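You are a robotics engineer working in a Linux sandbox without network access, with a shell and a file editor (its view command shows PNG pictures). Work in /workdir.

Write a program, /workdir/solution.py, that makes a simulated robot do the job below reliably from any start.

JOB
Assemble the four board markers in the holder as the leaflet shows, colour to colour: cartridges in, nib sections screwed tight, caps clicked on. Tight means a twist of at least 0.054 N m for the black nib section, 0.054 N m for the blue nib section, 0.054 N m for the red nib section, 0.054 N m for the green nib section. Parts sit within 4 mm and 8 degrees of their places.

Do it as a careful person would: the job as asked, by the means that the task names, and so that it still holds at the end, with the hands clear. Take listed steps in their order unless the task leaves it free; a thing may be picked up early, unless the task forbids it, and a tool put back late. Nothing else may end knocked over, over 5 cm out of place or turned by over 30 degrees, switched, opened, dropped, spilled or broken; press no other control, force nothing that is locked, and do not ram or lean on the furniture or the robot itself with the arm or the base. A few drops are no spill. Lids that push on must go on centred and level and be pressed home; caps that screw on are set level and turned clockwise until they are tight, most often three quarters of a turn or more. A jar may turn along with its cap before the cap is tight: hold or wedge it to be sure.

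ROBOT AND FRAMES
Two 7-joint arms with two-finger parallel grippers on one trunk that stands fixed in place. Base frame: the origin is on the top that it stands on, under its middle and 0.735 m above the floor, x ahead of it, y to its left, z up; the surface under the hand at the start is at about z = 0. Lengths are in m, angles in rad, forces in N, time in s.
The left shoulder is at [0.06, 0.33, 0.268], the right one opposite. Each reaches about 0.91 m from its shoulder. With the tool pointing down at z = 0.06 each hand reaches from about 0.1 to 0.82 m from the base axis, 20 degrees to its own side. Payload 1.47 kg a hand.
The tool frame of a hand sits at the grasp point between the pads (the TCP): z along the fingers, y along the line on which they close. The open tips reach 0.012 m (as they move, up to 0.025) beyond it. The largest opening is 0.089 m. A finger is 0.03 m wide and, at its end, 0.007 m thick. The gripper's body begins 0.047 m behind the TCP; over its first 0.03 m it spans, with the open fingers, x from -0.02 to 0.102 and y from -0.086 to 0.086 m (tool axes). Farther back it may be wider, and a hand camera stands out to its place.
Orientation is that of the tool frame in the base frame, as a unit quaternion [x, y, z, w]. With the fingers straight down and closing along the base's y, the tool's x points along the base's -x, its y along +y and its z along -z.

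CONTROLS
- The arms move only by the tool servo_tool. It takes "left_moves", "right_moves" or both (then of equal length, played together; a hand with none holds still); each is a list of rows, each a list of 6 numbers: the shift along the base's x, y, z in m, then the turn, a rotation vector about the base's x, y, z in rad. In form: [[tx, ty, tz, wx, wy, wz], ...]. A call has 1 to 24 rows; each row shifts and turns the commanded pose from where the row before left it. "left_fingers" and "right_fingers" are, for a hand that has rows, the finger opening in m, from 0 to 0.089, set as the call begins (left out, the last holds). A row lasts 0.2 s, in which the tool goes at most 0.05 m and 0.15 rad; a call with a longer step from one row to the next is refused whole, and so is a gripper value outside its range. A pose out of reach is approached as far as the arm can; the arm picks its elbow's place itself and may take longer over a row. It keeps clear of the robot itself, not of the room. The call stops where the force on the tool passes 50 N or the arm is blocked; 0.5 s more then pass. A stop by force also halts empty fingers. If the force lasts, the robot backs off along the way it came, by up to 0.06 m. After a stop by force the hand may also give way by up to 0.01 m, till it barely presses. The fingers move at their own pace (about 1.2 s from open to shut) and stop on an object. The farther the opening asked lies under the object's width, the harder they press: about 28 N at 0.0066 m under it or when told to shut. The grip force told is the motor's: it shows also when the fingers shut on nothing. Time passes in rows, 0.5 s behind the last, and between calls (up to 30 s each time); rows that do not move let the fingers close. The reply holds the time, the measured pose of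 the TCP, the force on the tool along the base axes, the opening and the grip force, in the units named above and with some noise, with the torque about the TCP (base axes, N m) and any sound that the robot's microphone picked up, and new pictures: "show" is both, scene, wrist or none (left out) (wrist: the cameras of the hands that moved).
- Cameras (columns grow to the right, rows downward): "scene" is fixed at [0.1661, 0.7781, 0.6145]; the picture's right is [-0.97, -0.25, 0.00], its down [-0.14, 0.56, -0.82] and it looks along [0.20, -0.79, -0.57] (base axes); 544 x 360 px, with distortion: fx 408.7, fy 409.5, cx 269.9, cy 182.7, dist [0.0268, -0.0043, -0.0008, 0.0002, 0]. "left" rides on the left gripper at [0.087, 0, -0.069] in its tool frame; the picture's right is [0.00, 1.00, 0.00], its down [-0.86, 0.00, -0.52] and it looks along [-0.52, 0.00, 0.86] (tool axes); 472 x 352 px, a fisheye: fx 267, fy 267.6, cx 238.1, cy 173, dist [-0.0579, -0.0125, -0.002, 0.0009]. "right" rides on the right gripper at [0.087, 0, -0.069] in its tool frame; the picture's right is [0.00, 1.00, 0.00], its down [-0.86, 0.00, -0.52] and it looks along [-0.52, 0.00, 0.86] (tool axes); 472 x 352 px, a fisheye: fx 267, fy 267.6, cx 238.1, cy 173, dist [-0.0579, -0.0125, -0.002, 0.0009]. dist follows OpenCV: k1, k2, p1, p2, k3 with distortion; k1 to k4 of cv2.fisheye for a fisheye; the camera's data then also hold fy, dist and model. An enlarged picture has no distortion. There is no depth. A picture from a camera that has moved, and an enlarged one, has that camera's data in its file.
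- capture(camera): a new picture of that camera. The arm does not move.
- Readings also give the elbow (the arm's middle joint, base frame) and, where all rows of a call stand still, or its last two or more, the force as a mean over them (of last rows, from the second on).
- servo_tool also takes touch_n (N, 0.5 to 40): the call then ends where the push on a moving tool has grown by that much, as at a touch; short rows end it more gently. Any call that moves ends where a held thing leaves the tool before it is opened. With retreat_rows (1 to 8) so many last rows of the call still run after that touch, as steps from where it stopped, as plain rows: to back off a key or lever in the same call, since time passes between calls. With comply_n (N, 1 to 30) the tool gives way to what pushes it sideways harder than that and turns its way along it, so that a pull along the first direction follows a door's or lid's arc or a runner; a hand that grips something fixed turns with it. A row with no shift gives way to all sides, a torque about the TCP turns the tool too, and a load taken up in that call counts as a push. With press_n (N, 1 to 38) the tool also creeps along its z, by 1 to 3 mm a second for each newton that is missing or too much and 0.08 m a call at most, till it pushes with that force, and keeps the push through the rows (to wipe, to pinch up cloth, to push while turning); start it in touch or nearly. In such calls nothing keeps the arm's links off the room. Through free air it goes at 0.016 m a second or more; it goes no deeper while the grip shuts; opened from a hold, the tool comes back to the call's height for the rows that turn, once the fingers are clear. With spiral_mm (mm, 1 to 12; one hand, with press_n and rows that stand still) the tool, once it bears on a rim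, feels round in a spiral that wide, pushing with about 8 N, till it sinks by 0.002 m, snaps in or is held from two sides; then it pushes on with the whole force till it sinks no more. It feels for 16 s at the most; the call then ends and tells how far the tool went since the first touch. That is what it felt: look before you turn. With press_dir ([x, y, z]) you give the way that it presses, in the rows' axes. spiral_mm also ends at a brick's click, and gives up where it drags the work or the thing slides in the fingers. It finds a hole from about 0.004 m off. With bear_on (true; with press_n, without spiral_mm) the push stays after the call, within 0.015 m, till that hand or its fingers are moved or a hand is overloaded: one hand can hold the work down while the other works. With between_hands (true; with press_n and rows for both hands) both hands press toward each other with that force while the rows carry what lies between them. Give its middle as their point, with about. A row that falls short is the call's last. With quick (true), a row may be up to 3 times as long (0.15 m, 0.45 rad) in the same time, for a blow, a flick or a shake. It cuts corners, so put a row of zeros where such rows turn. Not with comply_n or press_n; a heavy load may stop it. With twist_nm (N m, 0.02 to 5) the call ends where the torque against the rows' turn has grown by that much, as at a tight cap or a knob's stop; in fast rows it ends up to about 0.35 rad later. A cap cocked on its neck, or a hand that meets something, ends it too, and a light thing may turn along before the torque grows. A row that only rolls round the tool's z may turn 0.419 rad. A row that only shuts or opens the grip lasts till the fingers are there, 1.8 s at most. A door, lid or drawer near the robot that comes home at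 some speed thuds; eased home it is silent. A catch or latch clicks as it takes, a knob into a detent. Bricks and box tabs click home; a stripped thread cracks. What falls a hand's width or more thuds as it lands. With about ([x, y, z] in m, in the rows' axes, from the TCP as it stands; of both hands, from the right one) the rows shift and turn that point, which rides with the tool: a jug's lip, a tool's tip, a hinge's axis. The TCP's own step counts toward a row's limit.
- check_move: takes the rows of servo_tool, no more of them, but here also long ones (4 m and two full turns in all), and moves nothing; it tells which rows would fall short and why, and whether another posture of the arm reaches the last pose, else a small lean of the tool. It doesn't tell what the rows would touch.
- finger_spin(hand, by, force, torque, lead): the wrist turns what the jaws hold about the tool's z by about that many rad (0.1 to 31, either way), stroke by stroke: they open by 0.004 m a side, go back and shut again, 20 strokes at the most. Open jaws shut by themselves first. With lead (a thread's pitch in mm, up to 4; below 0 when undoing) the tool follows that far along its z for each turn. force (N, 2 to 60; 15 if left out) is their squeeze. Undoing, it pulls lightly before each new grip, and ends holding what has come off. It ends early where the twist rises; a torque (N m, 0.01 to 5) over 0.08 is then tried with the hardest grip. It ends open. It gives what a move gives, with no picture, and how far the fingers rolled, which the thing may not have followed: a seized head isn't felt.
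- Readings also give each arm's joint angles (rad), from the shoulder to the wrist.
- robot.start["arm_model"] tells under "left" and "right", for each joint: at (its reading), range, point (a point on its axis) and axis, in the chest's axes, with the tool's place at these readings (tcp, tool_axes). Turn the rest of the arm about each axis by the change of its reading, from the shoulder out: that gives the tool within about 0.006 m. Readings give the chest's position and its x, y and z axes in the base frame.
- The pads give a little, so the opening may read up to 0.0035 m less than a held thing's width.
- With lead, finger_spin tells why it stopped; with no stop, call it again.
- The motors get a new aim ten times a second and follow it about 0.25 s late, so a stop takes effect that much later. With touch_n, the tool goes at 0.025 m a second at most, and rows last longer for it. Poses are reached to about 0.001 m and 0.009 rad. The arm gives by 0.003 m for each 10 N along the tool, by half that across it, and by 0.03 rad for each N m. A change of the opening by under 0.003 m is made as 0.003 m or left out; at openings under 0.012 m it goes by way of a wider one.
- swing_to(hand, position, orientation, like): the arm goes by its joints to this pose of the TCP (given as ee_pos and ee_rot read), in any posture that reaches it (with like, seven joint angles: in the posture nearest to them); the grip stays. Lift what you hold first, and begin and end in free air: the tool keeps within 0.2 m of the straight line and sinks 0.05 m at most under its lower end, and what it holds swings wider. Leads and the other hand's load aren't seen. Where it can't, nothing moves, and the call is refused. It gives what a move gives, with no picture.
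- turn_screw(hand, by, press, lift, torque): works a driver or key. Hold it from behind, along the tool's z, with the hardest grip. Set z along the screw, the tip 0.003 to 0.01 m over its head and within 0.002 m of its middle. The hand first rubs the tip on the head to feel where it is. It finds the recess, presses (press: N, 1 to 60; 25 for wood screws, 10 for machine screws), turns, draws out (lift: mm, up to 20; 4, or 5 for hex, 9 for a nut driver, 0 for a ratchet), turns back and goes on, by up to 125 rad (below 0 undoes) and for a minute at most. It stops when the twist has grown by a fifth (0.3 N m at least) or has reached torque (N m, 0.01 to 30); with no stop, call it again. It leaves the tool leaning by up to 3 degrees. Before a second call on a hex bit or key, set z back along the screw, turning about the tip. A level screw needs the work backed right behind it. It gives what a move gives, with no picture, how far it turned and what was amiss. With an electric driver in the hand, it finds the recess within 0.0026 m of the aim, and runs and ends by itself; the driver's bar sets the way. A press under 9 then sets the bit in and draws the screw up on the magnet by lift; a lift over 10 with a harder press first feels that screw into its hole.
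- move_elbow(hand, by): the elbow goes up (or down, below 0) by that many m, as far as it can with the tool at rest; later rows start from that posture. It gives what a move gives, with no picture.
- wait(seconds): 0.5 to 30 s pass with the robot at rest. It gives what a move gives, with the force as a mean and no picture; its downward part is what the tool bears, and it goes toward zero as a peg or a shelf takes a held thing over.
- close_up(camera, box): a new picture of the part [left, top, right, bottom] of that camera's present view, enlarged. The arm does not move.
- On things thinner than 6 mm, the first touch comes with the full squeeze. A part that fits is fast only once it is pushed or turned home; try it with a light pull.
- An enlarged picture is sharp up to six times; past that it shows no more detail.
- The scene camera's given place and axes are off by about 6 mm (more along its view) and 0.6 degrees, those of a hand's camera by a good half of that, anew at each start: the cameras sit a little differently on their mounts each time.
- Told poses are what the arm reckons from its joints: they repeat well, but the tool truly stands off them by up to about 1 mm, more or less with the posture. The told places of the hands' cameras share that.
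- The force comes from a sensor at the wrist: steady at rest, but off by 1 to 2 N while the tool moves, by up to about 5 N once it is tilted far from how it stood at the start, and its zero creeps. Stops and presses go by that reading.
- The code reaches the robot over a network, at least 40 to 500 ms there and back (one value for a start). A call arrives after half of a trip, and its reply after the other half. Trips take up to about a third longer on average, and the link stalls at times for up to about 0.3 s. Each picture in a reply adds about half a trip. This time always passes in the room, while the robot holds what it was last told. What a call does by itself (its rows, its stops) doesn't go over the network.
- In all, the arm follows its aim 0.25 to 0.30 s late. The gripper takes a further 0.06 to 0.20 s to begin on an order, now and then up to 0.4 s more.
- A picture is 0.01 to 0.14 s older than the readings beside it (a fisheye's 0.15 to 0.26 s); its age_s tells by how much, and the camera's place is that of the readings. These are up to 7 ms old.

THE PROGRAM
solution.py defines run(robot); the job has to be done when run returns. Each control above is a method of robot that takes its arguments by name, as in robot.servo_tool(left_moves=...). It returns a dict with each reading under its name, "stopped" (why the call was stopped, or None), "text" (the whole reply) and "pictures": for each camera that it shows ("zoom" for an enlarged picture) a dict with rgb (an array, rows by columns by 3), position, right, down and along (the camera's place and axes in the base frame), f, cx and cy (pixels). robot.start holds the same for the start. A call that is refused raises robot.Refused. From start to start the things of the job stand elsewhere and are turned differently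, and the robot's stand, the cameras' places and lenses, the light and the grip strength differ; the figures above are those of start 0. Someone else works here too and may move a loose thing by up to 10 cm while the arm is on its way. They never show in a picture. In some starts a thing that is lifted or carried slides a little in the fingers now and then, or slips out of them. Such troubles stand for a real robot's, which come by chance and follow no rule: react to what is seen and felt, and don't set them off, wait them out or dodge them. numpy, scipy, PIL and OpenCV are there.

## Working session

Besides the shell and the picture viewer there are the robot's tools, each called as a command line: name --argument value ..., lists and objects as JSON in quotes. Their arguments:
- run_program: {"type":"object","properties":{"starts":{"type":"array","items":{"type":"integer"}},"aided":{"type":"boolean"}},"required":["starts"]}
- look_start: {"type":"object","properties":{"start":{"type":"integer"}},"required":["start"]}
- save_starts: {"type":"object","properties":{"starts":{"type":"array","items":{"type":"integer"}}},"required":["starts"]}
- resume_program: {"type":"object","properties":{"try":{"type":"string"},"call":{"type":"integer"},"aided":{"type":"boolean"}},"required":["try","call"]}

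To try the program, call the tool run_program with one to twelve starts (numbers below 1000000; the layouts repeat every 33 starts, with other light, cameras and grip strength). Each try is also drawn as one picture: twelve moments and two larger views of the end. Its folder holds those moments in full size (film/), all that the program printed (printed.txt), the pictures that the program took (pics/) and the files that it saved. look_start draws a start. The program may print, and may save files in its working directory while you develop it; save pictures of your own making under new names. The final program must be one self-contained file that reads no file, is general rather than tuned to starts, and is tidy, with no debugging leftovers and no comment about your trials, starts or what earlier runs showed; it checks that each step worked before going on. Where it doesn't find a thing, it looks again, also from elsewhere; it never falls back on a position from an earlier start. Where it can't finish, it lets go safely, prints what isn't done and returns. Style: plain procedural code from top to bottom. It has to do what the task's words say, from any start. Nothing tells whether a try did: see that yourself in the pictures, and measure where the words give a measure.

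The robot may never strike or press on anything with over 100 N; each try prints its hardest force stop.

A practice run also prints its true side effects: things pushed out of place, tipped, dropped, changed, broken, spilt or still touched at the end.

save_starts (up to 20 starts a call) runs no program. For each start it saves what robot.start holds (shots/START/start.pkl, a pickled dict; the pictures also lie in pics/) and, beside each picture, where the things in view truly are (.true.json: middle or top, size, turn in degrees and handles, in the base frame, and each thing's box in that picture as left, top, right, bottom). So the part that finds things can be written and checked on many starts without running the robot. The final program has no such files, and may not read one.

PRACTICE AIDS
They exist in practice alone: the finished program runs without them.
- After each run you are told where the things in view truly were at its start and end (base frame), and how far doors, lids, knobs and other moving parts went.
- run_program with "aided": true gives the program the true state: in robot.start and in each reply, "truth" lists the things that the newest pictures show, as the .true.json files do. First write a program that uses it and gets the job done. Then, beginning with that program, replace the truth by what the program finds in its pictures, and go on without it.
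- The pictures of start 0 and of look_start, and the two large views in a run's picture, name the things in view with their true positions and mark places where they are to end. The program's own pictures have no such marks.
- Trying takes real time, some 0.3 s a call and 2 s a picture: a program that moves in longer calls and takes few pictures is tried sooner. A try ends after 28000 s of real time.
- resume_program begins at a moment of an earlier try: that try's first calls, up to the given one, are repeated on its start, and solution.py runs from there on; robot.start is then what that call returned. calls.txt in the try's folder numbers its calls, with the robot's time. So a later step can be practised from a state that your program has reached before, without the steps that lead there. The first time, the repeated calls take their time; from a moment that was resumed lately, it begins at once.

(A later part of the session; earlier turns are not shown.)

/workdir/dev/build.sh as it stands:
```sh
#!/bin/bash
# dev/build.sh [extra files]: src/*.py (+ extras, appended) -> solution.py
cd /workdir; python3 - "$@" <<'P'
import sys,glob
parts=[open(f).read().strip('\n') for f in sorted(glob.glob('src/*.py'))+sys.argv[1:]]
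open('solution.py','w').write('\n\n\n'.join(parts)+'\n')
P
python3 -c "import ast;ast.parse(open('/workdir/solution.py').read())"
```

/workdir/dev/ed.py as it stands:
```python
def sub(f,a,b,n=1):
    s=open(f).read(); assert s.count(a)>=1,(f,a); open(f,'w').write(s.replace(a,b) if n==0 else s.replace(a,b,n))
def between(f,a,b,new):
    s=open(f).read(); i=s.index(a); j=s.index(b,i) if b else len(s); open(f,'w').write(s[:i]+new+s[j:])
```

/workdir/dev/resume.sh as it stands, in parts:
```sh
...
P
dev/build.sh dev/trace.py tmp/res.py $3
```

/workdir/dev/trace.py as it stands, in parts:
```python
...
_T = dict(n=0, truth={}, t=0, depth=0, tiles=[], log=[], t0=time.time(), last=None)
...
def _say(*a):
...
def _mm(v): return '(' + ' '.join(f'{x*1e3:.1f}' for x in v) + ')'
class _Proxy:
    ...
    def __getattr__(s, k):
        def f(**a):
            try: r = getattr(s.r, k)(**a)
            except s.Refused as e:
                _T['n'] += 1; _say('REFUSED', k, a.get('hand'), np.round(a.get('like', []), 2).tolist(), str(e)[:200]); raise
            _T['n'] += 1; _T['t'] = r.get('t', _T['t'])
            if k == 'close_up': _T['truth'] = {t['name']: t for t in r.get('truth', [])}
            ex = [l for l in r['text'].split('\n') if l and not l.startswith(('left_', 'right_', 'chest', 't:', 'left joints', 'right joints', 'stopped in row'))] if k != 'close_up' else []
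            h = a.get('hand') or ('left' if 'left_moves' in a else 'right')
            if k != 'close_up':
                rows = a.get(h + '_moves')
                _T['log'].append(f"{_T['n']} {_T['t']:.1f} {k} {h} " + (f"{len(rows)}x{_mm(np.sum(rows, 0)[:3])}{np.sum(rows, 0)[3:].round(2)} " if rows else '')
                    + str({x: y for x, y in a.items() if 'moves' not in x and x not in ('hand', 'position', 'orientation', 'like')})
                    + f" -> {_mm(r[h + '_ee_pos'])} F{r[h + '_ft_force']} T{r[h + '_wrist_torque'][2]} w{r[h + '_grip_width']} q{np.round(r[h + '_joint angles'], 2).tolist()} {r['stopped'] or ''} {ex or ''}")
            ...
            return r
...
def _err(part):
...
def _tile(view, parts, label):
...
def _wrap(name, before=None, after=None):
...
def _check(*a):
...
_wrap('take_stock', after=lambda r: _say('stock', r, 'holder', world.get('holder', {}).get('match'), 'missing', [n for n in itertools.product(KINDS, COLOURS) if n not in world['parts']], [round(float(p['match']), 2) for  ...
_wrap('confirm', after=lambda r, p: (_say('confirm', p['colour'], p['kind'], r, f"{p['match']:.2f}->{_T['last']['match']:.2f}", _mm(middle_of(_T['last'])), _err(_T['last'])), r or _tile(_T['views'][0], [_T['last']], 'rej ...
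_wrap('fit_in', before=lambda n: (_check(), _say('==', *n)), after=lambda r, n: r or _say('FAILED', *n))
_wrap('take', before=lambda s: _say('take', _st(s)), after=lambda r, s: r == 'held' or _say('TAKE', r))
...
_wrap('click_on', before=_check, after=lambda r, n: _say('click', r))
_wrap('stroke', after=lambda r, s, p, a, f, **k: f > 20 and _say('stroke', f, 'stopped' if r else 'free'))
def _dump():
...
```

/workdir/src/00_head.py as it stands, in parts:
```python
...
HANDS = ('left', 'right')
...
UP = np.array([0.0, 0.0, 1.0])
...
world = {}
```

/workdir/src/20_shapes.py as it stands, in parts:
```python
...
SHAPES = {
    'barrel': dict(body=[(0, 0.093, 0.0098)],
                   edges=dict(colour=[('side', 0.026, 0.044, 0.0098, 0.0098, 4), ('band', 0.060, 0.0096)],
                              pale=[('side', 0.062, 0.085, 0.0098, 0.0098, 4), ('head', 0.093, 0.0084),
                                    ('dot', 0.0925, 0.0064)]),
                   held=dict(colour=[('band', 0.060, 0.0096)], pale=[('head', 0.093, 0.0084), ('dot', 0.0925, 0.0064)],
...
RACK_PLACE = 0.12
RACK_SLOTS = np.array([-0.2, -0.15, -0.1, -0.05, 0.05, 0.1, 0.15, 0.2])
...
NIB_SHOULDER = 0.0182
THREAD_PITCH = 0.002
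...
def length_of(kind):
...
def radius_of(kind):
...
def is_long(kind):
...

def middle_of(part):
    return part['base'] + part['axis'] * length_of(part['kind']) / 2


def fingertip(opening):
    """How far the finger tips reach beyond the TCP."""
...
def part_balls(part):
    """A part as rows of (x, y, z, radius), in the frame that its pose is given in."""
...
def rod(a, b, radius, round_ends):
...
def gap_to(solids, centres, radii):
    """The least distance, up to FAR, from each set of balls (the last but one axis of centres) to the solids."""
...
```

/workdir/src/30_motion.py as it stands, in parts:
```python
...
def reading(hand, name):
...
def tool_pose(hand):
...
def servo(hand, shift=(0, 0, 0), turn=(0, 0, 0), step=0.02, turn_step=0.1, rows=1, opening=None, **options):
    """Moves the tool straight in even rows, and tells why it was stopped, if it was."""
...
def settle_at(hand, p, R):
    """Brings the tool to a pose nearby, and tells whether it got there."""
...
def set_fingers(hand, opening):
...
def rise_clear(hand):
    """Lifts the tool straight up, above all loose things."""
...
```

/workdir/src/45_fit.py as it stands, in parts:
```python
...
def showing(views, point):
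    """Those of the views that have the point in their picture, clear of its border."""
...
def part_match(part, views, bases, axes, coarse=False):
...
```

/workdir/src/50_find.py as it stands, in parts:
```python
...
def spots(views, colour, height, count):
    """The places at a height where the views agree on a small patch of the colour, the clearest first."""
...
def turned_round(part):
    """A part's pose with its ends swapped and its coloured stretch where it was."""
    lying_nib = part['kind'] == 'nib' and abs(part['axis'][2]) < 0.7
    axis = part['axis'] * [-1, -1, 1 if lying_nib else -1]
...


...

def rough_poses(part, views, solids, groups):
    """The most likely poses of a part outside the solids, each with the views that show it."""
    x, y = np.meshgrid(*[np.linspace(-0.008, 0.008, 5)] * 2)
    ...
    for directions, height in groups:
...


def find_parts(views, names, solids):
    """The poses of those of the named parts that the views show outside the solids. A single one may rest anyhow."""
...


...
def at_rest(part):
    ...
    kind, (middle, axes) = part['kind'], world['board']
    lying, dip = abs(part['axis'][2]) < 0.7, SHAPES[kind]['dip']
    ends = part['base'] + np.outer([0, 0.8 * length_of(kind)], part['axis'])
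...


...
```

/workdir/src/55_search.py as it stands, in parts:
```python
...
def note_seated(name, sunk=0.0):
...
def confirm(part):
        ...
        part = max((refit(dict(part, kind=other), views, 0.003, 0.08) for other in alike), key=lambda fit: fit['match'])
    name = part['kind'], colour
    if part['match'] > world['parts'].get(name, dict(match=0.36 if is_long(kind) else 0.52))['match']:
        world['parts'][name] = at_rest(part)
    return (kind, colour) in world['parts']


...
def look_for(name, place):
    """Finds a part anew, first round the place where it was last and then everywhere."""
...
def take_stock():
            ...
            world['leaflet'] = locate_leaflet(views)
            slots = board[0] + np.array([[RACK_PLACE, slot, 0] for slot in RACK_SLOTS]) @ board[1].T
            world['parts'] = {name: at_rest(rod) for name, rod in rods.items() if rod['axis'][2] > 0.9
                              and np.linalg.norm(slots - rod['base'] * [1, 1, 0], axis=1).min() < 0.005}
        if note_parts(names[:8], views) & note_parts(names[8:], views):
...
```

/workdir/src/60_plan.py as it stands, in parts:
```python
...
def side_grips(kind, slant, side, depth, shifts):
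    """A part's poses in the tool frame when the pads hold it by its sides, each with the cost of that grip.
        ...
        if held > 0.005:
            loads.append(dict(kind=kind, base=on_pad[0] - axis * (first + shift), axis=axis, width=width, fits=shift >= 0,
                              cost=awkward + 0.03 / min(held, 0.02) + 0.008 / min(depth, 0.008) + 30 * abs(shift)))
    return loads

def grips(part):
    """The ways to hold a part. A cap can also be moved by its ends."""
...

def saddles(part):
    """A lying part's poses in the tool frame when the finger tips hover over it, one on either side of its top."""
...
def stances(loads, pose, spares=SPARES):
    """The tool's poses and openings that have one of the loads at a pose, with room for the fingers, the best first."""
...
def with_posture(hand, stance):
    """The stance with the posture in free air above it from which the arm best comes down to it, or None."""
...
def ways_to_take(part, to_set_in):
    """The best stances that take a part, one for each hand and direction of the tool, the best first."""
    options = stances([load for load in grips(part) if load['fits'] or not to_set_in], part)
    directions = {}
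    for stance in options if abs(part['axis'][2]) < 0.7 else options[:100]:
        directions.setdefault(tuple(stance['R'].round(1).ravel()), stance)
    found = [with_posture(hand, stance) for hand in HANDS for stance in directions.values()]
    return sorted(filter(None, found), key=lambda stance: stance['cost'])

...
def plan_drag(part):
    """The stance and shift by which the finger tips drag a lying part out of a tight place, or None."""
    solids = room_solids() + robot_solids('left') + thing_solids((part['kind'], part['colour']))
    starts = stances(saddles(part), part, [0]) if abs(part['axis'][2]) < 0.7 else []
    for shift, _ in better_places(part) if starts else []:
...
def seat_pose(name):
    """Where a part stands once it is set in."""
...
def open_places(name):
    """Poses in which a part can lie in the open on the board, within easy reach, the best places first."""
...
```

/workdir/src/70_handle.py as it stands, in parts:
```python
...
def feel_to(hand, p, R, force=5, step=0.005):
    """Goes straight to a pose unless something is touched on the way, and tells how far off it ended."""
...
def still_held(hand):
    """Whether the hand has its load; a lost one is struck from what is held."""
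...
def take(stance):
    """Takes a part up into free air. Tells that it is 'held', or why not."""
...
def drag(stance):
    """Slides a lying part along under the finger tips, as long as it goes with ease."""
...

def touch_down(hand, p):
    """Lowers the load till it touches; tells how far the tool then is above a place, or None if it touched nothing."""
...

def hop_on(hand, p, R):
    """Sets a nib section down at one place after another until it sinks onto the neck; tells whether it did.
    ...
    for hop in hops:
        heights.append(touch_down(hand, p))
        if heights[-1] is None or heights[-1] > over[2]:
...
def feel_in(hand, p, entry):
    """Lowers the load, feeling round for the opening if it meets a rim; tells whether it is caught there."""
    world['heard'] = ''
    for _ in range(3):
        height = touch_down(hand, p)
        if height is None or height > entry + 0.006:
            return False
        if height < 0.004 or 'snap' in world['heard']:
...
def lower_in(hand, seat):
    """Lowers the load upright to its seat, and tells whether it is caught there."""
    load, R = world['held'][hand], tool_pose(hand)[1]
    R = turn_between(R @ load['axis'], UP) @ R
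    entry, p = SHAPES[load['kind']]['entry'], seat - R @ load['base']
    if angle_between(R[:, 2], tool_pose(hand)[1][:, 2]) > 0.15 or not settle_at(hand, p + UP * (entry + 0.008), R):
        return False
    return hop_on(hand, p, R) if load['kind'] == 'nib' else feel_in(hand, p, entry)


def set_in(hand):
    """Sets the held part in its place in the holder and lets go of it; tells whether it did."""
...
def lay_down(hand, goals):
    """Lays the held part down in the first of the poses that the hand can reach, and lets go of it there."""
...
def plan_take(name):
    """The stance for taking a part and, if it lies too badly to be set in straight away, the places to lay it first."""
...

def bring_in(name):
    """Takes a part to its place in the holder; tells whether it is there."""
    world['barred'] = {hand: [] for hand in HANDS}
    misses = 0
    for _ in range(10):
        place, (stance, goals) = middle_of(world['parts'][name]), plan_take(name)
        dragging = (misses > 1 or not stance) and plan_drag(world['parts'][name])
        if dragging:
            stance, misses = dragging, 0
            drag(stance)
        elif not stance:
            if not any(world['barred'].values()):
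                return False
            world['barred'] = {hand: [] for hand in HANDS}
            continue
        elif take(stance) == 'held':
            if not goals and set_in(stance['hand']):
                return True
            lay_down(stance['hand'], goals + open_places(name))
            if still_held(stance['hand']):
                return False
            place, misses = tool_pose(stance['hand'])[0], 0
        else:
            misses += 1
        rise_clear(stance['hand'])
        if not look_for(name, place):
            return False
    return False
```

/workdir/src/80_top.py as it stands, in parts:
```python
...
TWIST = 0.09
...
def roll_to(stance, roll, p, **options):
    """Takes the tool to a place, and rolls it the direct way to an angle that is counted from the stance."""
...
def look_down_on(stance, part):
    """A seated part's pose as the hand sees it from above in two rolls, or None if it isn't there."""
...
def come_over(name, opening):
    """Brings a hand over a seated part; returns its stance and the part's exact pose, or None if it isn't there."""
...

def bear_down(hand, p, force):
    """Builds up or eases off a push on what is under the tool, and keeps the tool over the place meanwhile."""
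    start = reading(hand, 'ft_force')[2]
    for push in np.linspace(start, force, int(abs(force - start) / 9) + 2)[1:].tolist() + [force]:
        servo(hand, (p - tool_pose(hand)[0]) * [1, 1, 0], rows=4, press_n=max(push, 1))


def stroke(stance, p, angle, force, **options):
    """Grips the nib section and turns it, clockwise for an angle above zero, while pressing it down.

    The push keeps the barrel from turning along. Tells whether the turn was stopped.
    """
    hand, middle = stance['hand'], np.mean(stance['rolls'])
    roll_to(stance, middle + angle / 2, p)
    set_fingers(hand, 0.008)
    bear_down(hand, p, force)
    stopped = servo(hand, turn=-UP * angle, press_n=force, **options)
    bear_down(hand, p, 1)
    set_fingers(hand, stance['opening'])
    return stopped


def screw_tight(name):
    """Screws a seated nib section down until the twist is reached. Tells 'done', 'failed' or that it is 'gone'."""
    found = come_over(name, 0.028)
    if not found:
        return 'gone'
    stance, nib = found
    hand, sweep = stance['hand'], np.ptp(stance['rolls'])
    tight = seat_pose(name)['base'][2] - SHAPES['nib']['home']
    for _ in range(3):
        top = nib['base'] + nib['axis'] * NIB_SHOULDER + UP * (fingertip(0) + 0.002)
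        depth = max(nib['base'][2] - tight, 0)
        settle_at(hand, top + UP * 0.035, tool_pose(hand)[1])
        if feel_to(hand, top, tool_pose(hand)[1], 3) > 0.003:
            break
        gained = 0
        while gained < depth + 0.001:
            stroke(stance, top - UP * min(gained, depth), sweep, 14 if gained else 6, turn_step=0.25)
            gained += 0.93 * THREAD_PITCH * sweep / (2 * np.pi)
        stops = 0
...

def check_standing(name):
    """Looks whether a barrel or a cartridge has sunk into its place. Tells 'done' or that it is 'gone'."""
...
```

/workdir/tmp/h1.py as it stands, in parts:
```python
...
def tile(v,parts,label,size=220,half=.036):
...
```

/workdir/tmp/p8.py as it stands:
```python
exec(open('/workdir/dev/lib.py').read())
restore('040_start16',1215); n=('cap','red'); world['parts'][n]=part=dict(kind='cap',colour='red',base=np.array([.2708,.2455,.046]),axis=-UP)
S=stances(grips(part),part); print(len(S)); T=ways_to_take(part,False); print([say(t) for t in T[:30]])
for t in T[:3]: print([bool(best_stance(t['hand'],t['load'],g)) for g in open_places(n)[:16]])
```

View /workdir/tmp/m.png

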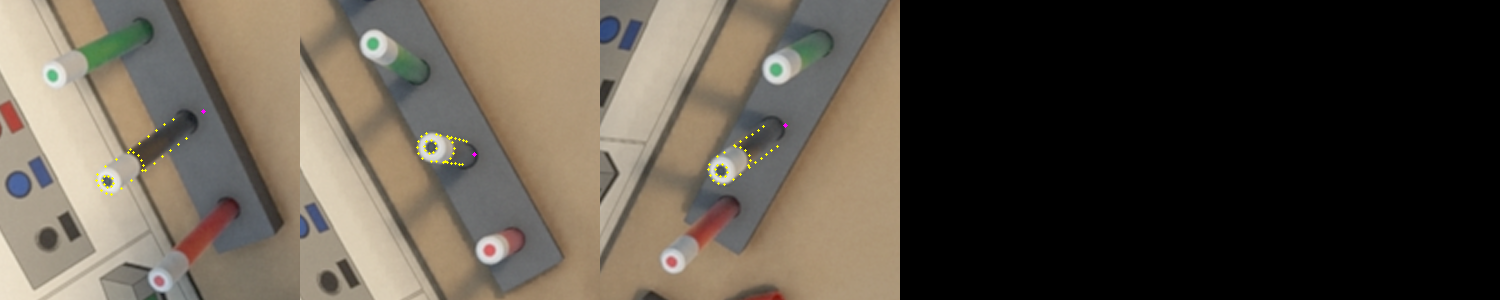

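```bash
cd /workdir; export OMP_NUM_THREADS=1 OPENBLAS_NUM_THREADS=1; python3 - <<'E'
exec(open('dev/ed.py').read())
f='src/50_find.py'
between(f,'def rough_poses(','def find_parts','''def rack_slots():
    middle, axes = world['board']
    return middle + np.outer(RACK_SLOTS, axes[:, 1]) + RACK_PLACE * axes[:, 0]


def rough_poses(part, views, solids, groups):
    """The most likely poses of a part outside the solids, each with the views that show it."""
    x, y = np.meshgrid(*[np.linspace(-0.008, 0.008, 5)] * 2)
    shifts, guesses = np.stack([x.ravel(), y.ravel(), 0 * x.ravel()], 1), []
    for directions, height in groups:
        axes = np.repeat(directions, len(shifts), 0)
        places = spots(views, part['colour'], height + 0.005, 60)
        count = 16 if part['colour'] == 'black' else 6
        if 'board' in world and is_long(part['kind']) and len(directions) == 1:
            places, count = list(rack_slots() + UP * (height + 0.005)) + places, count + 4
        for place in [place for place in places if gap_to(solids, place[None], 0.0) > 0][:count]:
            near = showing(views, place)
            if len(near) > 1:
                bases = place + np.tile(shifts, (len(directions), 1)) - axes * SHAPES[part['kind']]['spot']
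                scores = part_match(part, near, bases, axes, coarse=True)
                guesses.append((scores.max(), dict(part, base=bases[scores.argmax()], axis=axes[scores.argmax()]), near))
    guesses.sort(key=lambda guess: -guess[0])
    return [guess[1:] for guess in guesses[:2 * len(groups)] if guess[0] > 0.15]


''')
f='src/55_search.py'
sub(f,"""            slots = board[0] + np.array([[RACK_PLACE, slot, 0] for slot in RACK_SLOTS]) @ board[1].T
""","")
sub(f,"np.linalg.norm(slots - rod['base']","np.linalg.norm(rack_slots() - rod['base']")
sub(f,"""    name = part['kind'], colour
    if part['match'] > world['parts'].get(name, dict(match=0.36 if is_long(kind) else 0.52))['match']:
""","""    name, lowest = (part['kind'], colour), part_balls(part)[:, 2].min()
    if lowest > 0.001 and part['match'] > world['parts'].get(name, dict(match=0.38 if is_long(kind) else 0.52))['match']:
""")
f='src/60_plan.py'
between(f,'def grips(part):','def saddles','''def grips(part, to_set_in):
    """The ways to hold a part, either to set it in or to lay it down. A cap can also be laid down by its ends."""
    kind, depths = part['kind'], np.arange(0.003, 0.0115, 0.001)
    shifts = np.arange(-8, 4) * 0.008 if is_long(kind) else np.arange(-6, 7) * 0.004
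    if is_upright(part):
        depths, shifts = [0.015 if to_set_in else 0.7 * radius_of(kind)], shifts[::2]
    loads = [load for slant, side, depth in itertools.product(np.radians(np.arange(0, 140, 15)), (-1, 1), depths)
             for load in side_grips(kind, slant, side, depth, shifts[shifts >= 0] if to_set_in else shifts)]
    if kind == 'cap' and not to_set_in:
        loads += [dict(kind=kind, base=np.array([x, -length_of(kind) / 2, fingertip(length_of(kind)) - depth]),
                       axis=np.array([0, 1.0, 0]), width=length_of(kind), cost=5 + 100 * abs(x) - 200 * depth)
                  for x in np.arange(-2, 3) * 0.005 for depth in (0, 0.004, 0.008)]
    return [dict(load, colour=part['colour']) for load in loads]


''')
sub(f,"axis=axis, width=width, fits=shift >= 0,\n","axis=axis, width=width,\n")
sub(f,"""    options = stances([load for load in grips(part) if load['fits'] or not to_set_in], part)
    directions = {}
    for stance in options if abs(part['axis'][2]) < 0.7 else options[:100]:
        directions.setdefault(tuple(stance['R'].round(1).ravel()), stance)
    found = [with_posture(hand, stance) for hand in HANDS for stance in directions.values()]
""","""    directions = {}
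    for stance in stances(grips(part, to_set_in), part):
        directions.setdefault(tuple(stance['R'].round(1).ravel()), stance)
    found = [with_posture(hand, stance) for hand in HANDS for stance in list(directions.values())[:100]]
""")
sub(f,"""    starts = stances(saddles(part), part, [0]) if abs(part['axis'][2]) < 0.7 else []""","""    starts = [] if is_upright(part) else stances(saddles(part), part, [0])""")
f='src/20_shapes.py'
sub(f,"""def middle_of(part):""","""def is_upright(part):
    return abs(part['axis'][2]) > 0.7


def middle_of(part):""")
f='src/50_find.py'
sub(f,"""    lying_nib = part['kind'] == 'nib' and abs(part['axis'][2]) < 0.7""","""    lying_nib = part['kind'] == 'nib' and not is_upright(part)""")
sub(f,"""    lying, dip = abs(part['axis'][2]) < 0.7, SHAPES""","""    lying, dip = not is_upright(part), SHAPES""")
f='src/70_handle.py'
between(f,'def touch_down(','def hop_on','''def touch_down(hand, p, beyond):
    """Lowers the load till it touches; tells how far the tool then is above a place, or None if it touched nothing."""
    touched = servo(hand, -UP * (tool_pose(hand)[0][2] - p[2] + beyond), step=0.002, touch_n=2)
    return tool_pose(hand)[0][2] - p[2] if touched and still_held(hand) else None


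''')
sub(f,"heights.append(touch_down(hand, p))","heights.append(touch_down(hand, p, 0.009))")
sub(f,"""    world['heard'] = ''
    for _ in range(3):
        height = touch_down(hand, p)
""","""    for _ in range(3):
        height = touch_down(hand, p, 0.025)
""")
sub(f,'''    """Lowers the load upright to its seat, and tells whether it is caught there."""''','''    """Lowers the load upright to its seat, and tells whether it is caught there.

    A cap that goes on freely stops just short of it, lest it click while the fingers hold it askew.
    """''')
sub(f,"""    return hop_on(hand, p, R) if load['kind'] == 'nib' else feel_in(hand, p, entry)
""","""    world['heard'] = ''
    if load['kind'] == 'cap' and feel_to(hand, p + UP * 0.004, R, 2, 0.002) < 0.003:
        return True
    return hop_on(hand, p, R) if load['kind'] == 'nib' else feel_in(hand, p, entry)
""")
between(f,'def bring_in(name):',None,'''def bring_in(name):
    """Takes a part to its place in the holder; tells whether it is there."""
    world['barred'] = {hand: [] for hand in HANDS}
    misses = impasses = 0
    for _ in range(12):
        place, (stance, goals) = middle_of(world['parts'][name]), plan_take(name)
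        dragging = (misses > 1 or not stance) and plan_drag(world['parts'][name])
        if dragging:
            stance, misses = dragging, 0
            drag(stance)
        elif not stance:
            world['barred'] = {hand: [] for hand in HANDS}
            impasses += 1
        elif take(stance) == 'held':
            if not goals and set_in(stance['hand']):
                return True
            lay_down(stance['hand'], goals + open_places(name))
            if still_held(stance['hand']):
                return False
            place, misses = tool_pose(stance['hand'])[0], 0
        else:
            misses += 1
        if stance:
            rise_clear(stance['hand'])
        if impasses > 2 or not look_for(name, place):
            return False
    return False
''')
f='src/80_top.py'
between(f,'def bear_down(','def check_standing','''def bear_down(hand, p, force):
    """Builds up or eases off a push on what is under the tool, over a place; tells whether that went without a stop."""
    start = reading(hand, 'ft_force')[2]
    return not any(servo(hand, (p - tool_pose(hand)[0]) * [1, 1, 0], rows=4, press_n=max(push, 1))
                   for push in np.linspace(start, force, int(abs(force - start) / 9) + 2)[1:].tolist() + [force])


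def stroke(stance, p, angle, force, **options):
    """Grips the nib section and turns it clockwise while pressing it down, which keeps the barrel from turning along.

    Tells whether the turn was stopped.
    """
    hand = stance['hand']
    set_fingers(hand, 0.008)
    stopped = bear_down(hand, p, force) and servo(hand, turn=-UP * angle, press_n=force, **options)
    bear_down(hand, p, 1)
    set_fingers(hand, stance['opening'])
    return bool(stopped)


def tighten(stance, p):
    """Sets the finger tips on the nib section's shoulder and turns it hard.

    Tells whether the twist was reached with the shoulder no higher than 0.002 under the given place of the tool.
    """
    hand, angle = stance['hand'], min(np.ptp(stance['rolls']), 1.5)
    roll_to(stance, np.mean(stance['rolls']) + angle / 2, p)
    set_fingers(hand, 0.018)
    servo(hand, -UP * 0.004, step=0.001, touch_n=2)
    down = tool_pose(hand)[0][2] < p[2] + 0.0005
    return stroke(stance, p, angle, 32, turn_step=0.07, twist_nm=TWIST) and down


def screw_tight(name):
    """Screws a seated nib section down until the twist is reached. Tells 'done', 'failed' or that it is 'gone'."""
    found = come_over(name, 0.028)
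    if not found:
        return 'gone'
    stance, nib = found
    hand, sweep = stance['hand'], np.ptp(stance['rolls'])
    home = seat_pose(name)['base'][2] - SHAPES['nib']['home']
    for _ in range(3):
        top = nib['base'] + nib['axis'] * NIB_SHOULDER + UP * (fingertip(0) + 0.002)
        depth = nib['base'][2] - home
        settle_at(hand, top + UP * 0.035, tool_pose(hand)[1])
        if feel_to(hand, top, tool_pose(hand)[1], 3) > 0.003:
            break
        for gained in np.arange(0, depth + 0.001, 0.93 * THREAD_PITCH * sweep / (2 * np.pi)):
            roll_to(stance, stance['rolls'][1], top - UP * min(gained, depth))
            stroke(stance, top, sweep, 14 if gained else 6, turn_step=0.25)
        stops = 0
        for _ in range(5):
            stops += stops < 2 and tighten(stance, top - UP * depth)
        nib = look_down_on(stance, world['parts'][name])
        if not nib:
            break
        if stops == 2 and nib['base'][2] < home + 0.004:
            rise_clear(hand)
            note_seated(name, SHAPES['nib']['home'])
            return 'done'
    rise_clear(hand)
    return 'failed'


def click_on(name):
    """Presses a seated cap home with the shut fingers. Tells 'done', 'failed' or that it is 'gone'."""
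    found = come_over(name, 0.028)
    if not found:
        return 'gone'
    stance, cap = found
    hand, R = stance['hand'], tool_pose(stance['hand'])[1]
    top, earlier = cap['base'] + cap['axis'] * length_of('cap') + UP * fingertip(0), world['heard']
    set_fingers(hand, 0)
    if settle_at(hand, top + UP * 0.008, R):
        feel_to(hand, top - UP * 0.004, R, 2, 0.002)
        bear_down(hand, top, 18)
        if world['heard'] == earlier:
            bear_down(hand, top, 30)
        bear_down(hand, top, 1)
    servo(hand, UP * 0.02)
    set_fingers(hand, stance['opening'])
    cap = look_down_on(stance, cap)
    rise_clear(hand)
    home = seat_pose(name)['base'][2] - SHAPES['cap']['home']
    if cap and cap['base'][2] < home + (0.0035 if 'snap' in world['heard'] else 0.001):
        note_seated(name, SHAPES['cap']['home'])
        return 'done'
    return 'failed' if cap else 'gone'


''')
f='dev/trace.py'
sub(f,"""_wrap('confirm', after=lambda r, p: (_say('confirm', p['colour'], p['kind'], r, f"{p['match']:.2f}->{_T['last']['match']:.2f}", _mm(middle_of(_T['last'])), _err(_T['last'])), r or _tile(_T['views'][0], [_T['last']], 'rejected')))""",
"""def _conf(r, p):
    q = world['parts'][p['kind'], p['colour']] if r else _T['last']
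    _say('confirm', p['colour'], p['kind'], r, f"{p['match']:.2f}->{q['match']:.2f}", _mm(middle_of(q)), f"up{q['axis'][2]:.1f}", _err(q)); r or _tile(_T['views'][0], [q], 'rejected')
_wrap('confirm', after=_conf)""")
sub(f,"""_wrap('stroke', after=lambda r, s, p, a, f, **k: f > 20 and _say('stroke', f, 'stopped' if r else 'free'))""","""_wrap('stroke', before=lambda s, p, a, f, **k: _T.update(z=tool_pose(s['hand'])[0][2] - p[2]), after=lambda r, s, p, a, f, **k: f > 20 and _say('stroke', f, 'stopped' if r else 'free', f"from {_T['z'] * 1e3:.1f} to {(tool_pose(s['hand'])[0][2] - p[2]) * 1e3:.1f}"))""")
sub(f,"'stopped in row'))]","'stopped in row', 'stops so far'))]")
sub(f,"_say('FAILED', *n))","(_check(), _say('FAILED', *n)))")
E
sed -i 's/^restore(.040_start16.,1215)/restore("040_start16",1215)/; s/S=stances(grips(part),part); print(len(S)); //' tmp/p8.py; echo "t0=time.time(); st,g=plan_take(n); print(say(st),len(g),time.time()-t0)" >> tmp/p8.py; python3 tmp/p8.py | cut -c1-400; sed -i 's/^S=robot_solids.*/del world["parts"]["cartridge","black"]; S=room_solids()+robot_solids("left")+thing_solids(); print(find_parts(V,[("cartridge","black")],S))/' tmp/v2.py; python3 tmp/v2.py | tail -6
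```

```text
['l-120/16:2.8:5.7', 'l-120/16:2.8:5.7', 'l-120/16:2.8:5.8', 'l-135/16:3.1:5.9', 'l-120/16:2.8:6.0', 'l-135/16:3.1:6.0', 'l-135/16:3.1:6.0', 'l-135/16:3.1:6.2', 'l-120/16:2.8:6.3', 'l-135/16:3.1:6.3', 'r-120/16:2.8:6.4', 'l-135/16:3.1:6.4', 'r-135/16:3.1:6.4', 'r-135/16:3.1:6.4', 'r-135/16:3.1:6.5', 'r-120/16:2.8:6.5', 'l-135/16:3.1:6.6', 'r-120/16:2.8:6.7', 'l135/16:4.9:6.7', 'l135/16:4.9:6.8', '
[True, True, True, True, False, True, True, True, True, True, True, False, False, False, True, True]
[True, True, True, True, False, True, True, True, True, True, True, False, False, False, True, True]
[True, True, True, True, False, True, True, True, True, True, True, False, False, False, True, True]
l-120/16:2.8:5.7 2 9.20995831489563
[[-0.065, -0.003, 0.07], [-0.02, 0.03, 0.07], [0.409, 0.216, 0.07], [0.52, 0.036, 0.07], [0.028, 0.03, 0.07], [0.046, 0.024, 0.07], [0.052, -0.027, 0.07], [0.445, 0.48, 0.07], [0.445, 0.444, 0.07], [0.445, 0.663, 0.07], [-0.02, 0.006, 0.07], [0.544, 0.48, 0.07], [0.373, -0.207, 0.07], [0.421, 0.132, 0.07], [0.421, -0.072, 0.07], [0.523, 0.183, 0.07], [0.415, 0.276, 0.07], [0.424, 0.048, 0.07], [0.298, -0.117, 0.07], [0.277, -0.237, 0.07], [0.418, 0.012, 0.07], [0.175, 0.603, 0.07], [0.421, 0.063, 0.07], [0.445, 0.576, 0.07]]
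{('cartridge', 'black'): {'kind': 'cartridge', 'colour': 'black', 'base': array([0.4334, 0.0137, 0.0089]), 'axis': array([0.0347, 0.003 , 0.9994]), 'match': np.float64(0.4704504444765946)}}
[0.4364 0.0148 0.008 ] [0. 0. 1.] 3 -> [0.4339 0.0141 0.0088] [ 0.0297 -0.0012  0.9996] 0.47017992278675974
[-0.0093 -0.049   0.0108] [-0.866  0.5    0.   ] 2 -> [-0.0106 -0.0374  0.0088] [-0.9404  0.3378 -0.0395] 0.24766619537254755
[-0.1417 -0.047   0.0108] [0.866 0.5   0.   ] 2 -> [-0.1385 -0.0507  0.0065] [0.8443 0.5324 0.0615] 0.23993296387754842
[0.52  0.036 0.008] [0. 0. 1.] 3 -> [0.5187 0.0362 0.01  ] [0.0058 0.0169 0.9998] 0.20145798906867887
```

```bash
cd /workdir; python3 - <<'E'
exec(open('dev/ed.py').read())
f='src/80_top.py'
between(f,'def tighten(','def click_on','''def tighten(stance, p):
    """Sets the finger tips on the nib section's shoulder and turns it hard; tells whether the twist was reached."""
    hand, angle = stance['hand'], min(np.ptp(stance['rolls']), 1.5)
    roll_to(stance, np.mean(stance['rolls']) + angle / 2, p)
    set_fingers(hand, 0.018)
    servo(hand, -UP * 0.004, step=0.001, touch_n=2)
    return stroke(stance, p, angle, 32, turn_step=0.07, twist_nm=TWIST)


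def screw_tight(name):
    """Screws a seated nib section down until the twist is reached. Tells 'done', 'failed' or that it is 'gone'."""
    found = come_over(name, 0.028)
    if not found:
        return 'gone'
    stance, nib = found
    hand, sweep = stance['hand'], np.ptp(stance['rolls'])
    home = seat_pose(name)['base'][2] - SHAPES['nib']['home']
    for least in (SHAPES['nib']['home'], 0, 0):
        p = np.r_[(nib['base'] + nib['axis'] * NIB_SHOULDER)[:2], home + NIB_SHOULDER + fingertip(0) + 0.002]
        depth = max(nib['base'][2] - home, least)
        settle_at(hand, p + UP * (depth + 0.035), tool_pose(hand)[1])
        if feel_to(hand, p + UP * depth, tool_pose(hand)[1], 3) > 0.003:
            break
        for to_go in np.arange(depth, -0.001, -0.93 * THREAD_PITCH * sweep / (2 * np.pi)):
            roll_to(stance, stance['rolls'][1], p + UP * max(to_go, 0))
            stroke(stance, p, sweep, 14 if to_go < depth else 6, turn_step=0.25)
        stops = 0
        for _ in range(5):
            stops += stops < 2 and tighten(stance, p)
        nib = look_down_on(stance, world['parts'][name])
        if not nib:
            break
        if stops == 2 and nib['base'][2] < home + 0.003:
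            rise_clear(hand)
            note_seated(name, SHAPES['nib']['home'])
            return 'done'
    rise_clear(hand)
    return 'failed'


''')
E
dev/build.sh dev/trace.py
```

```text
(no output)
```

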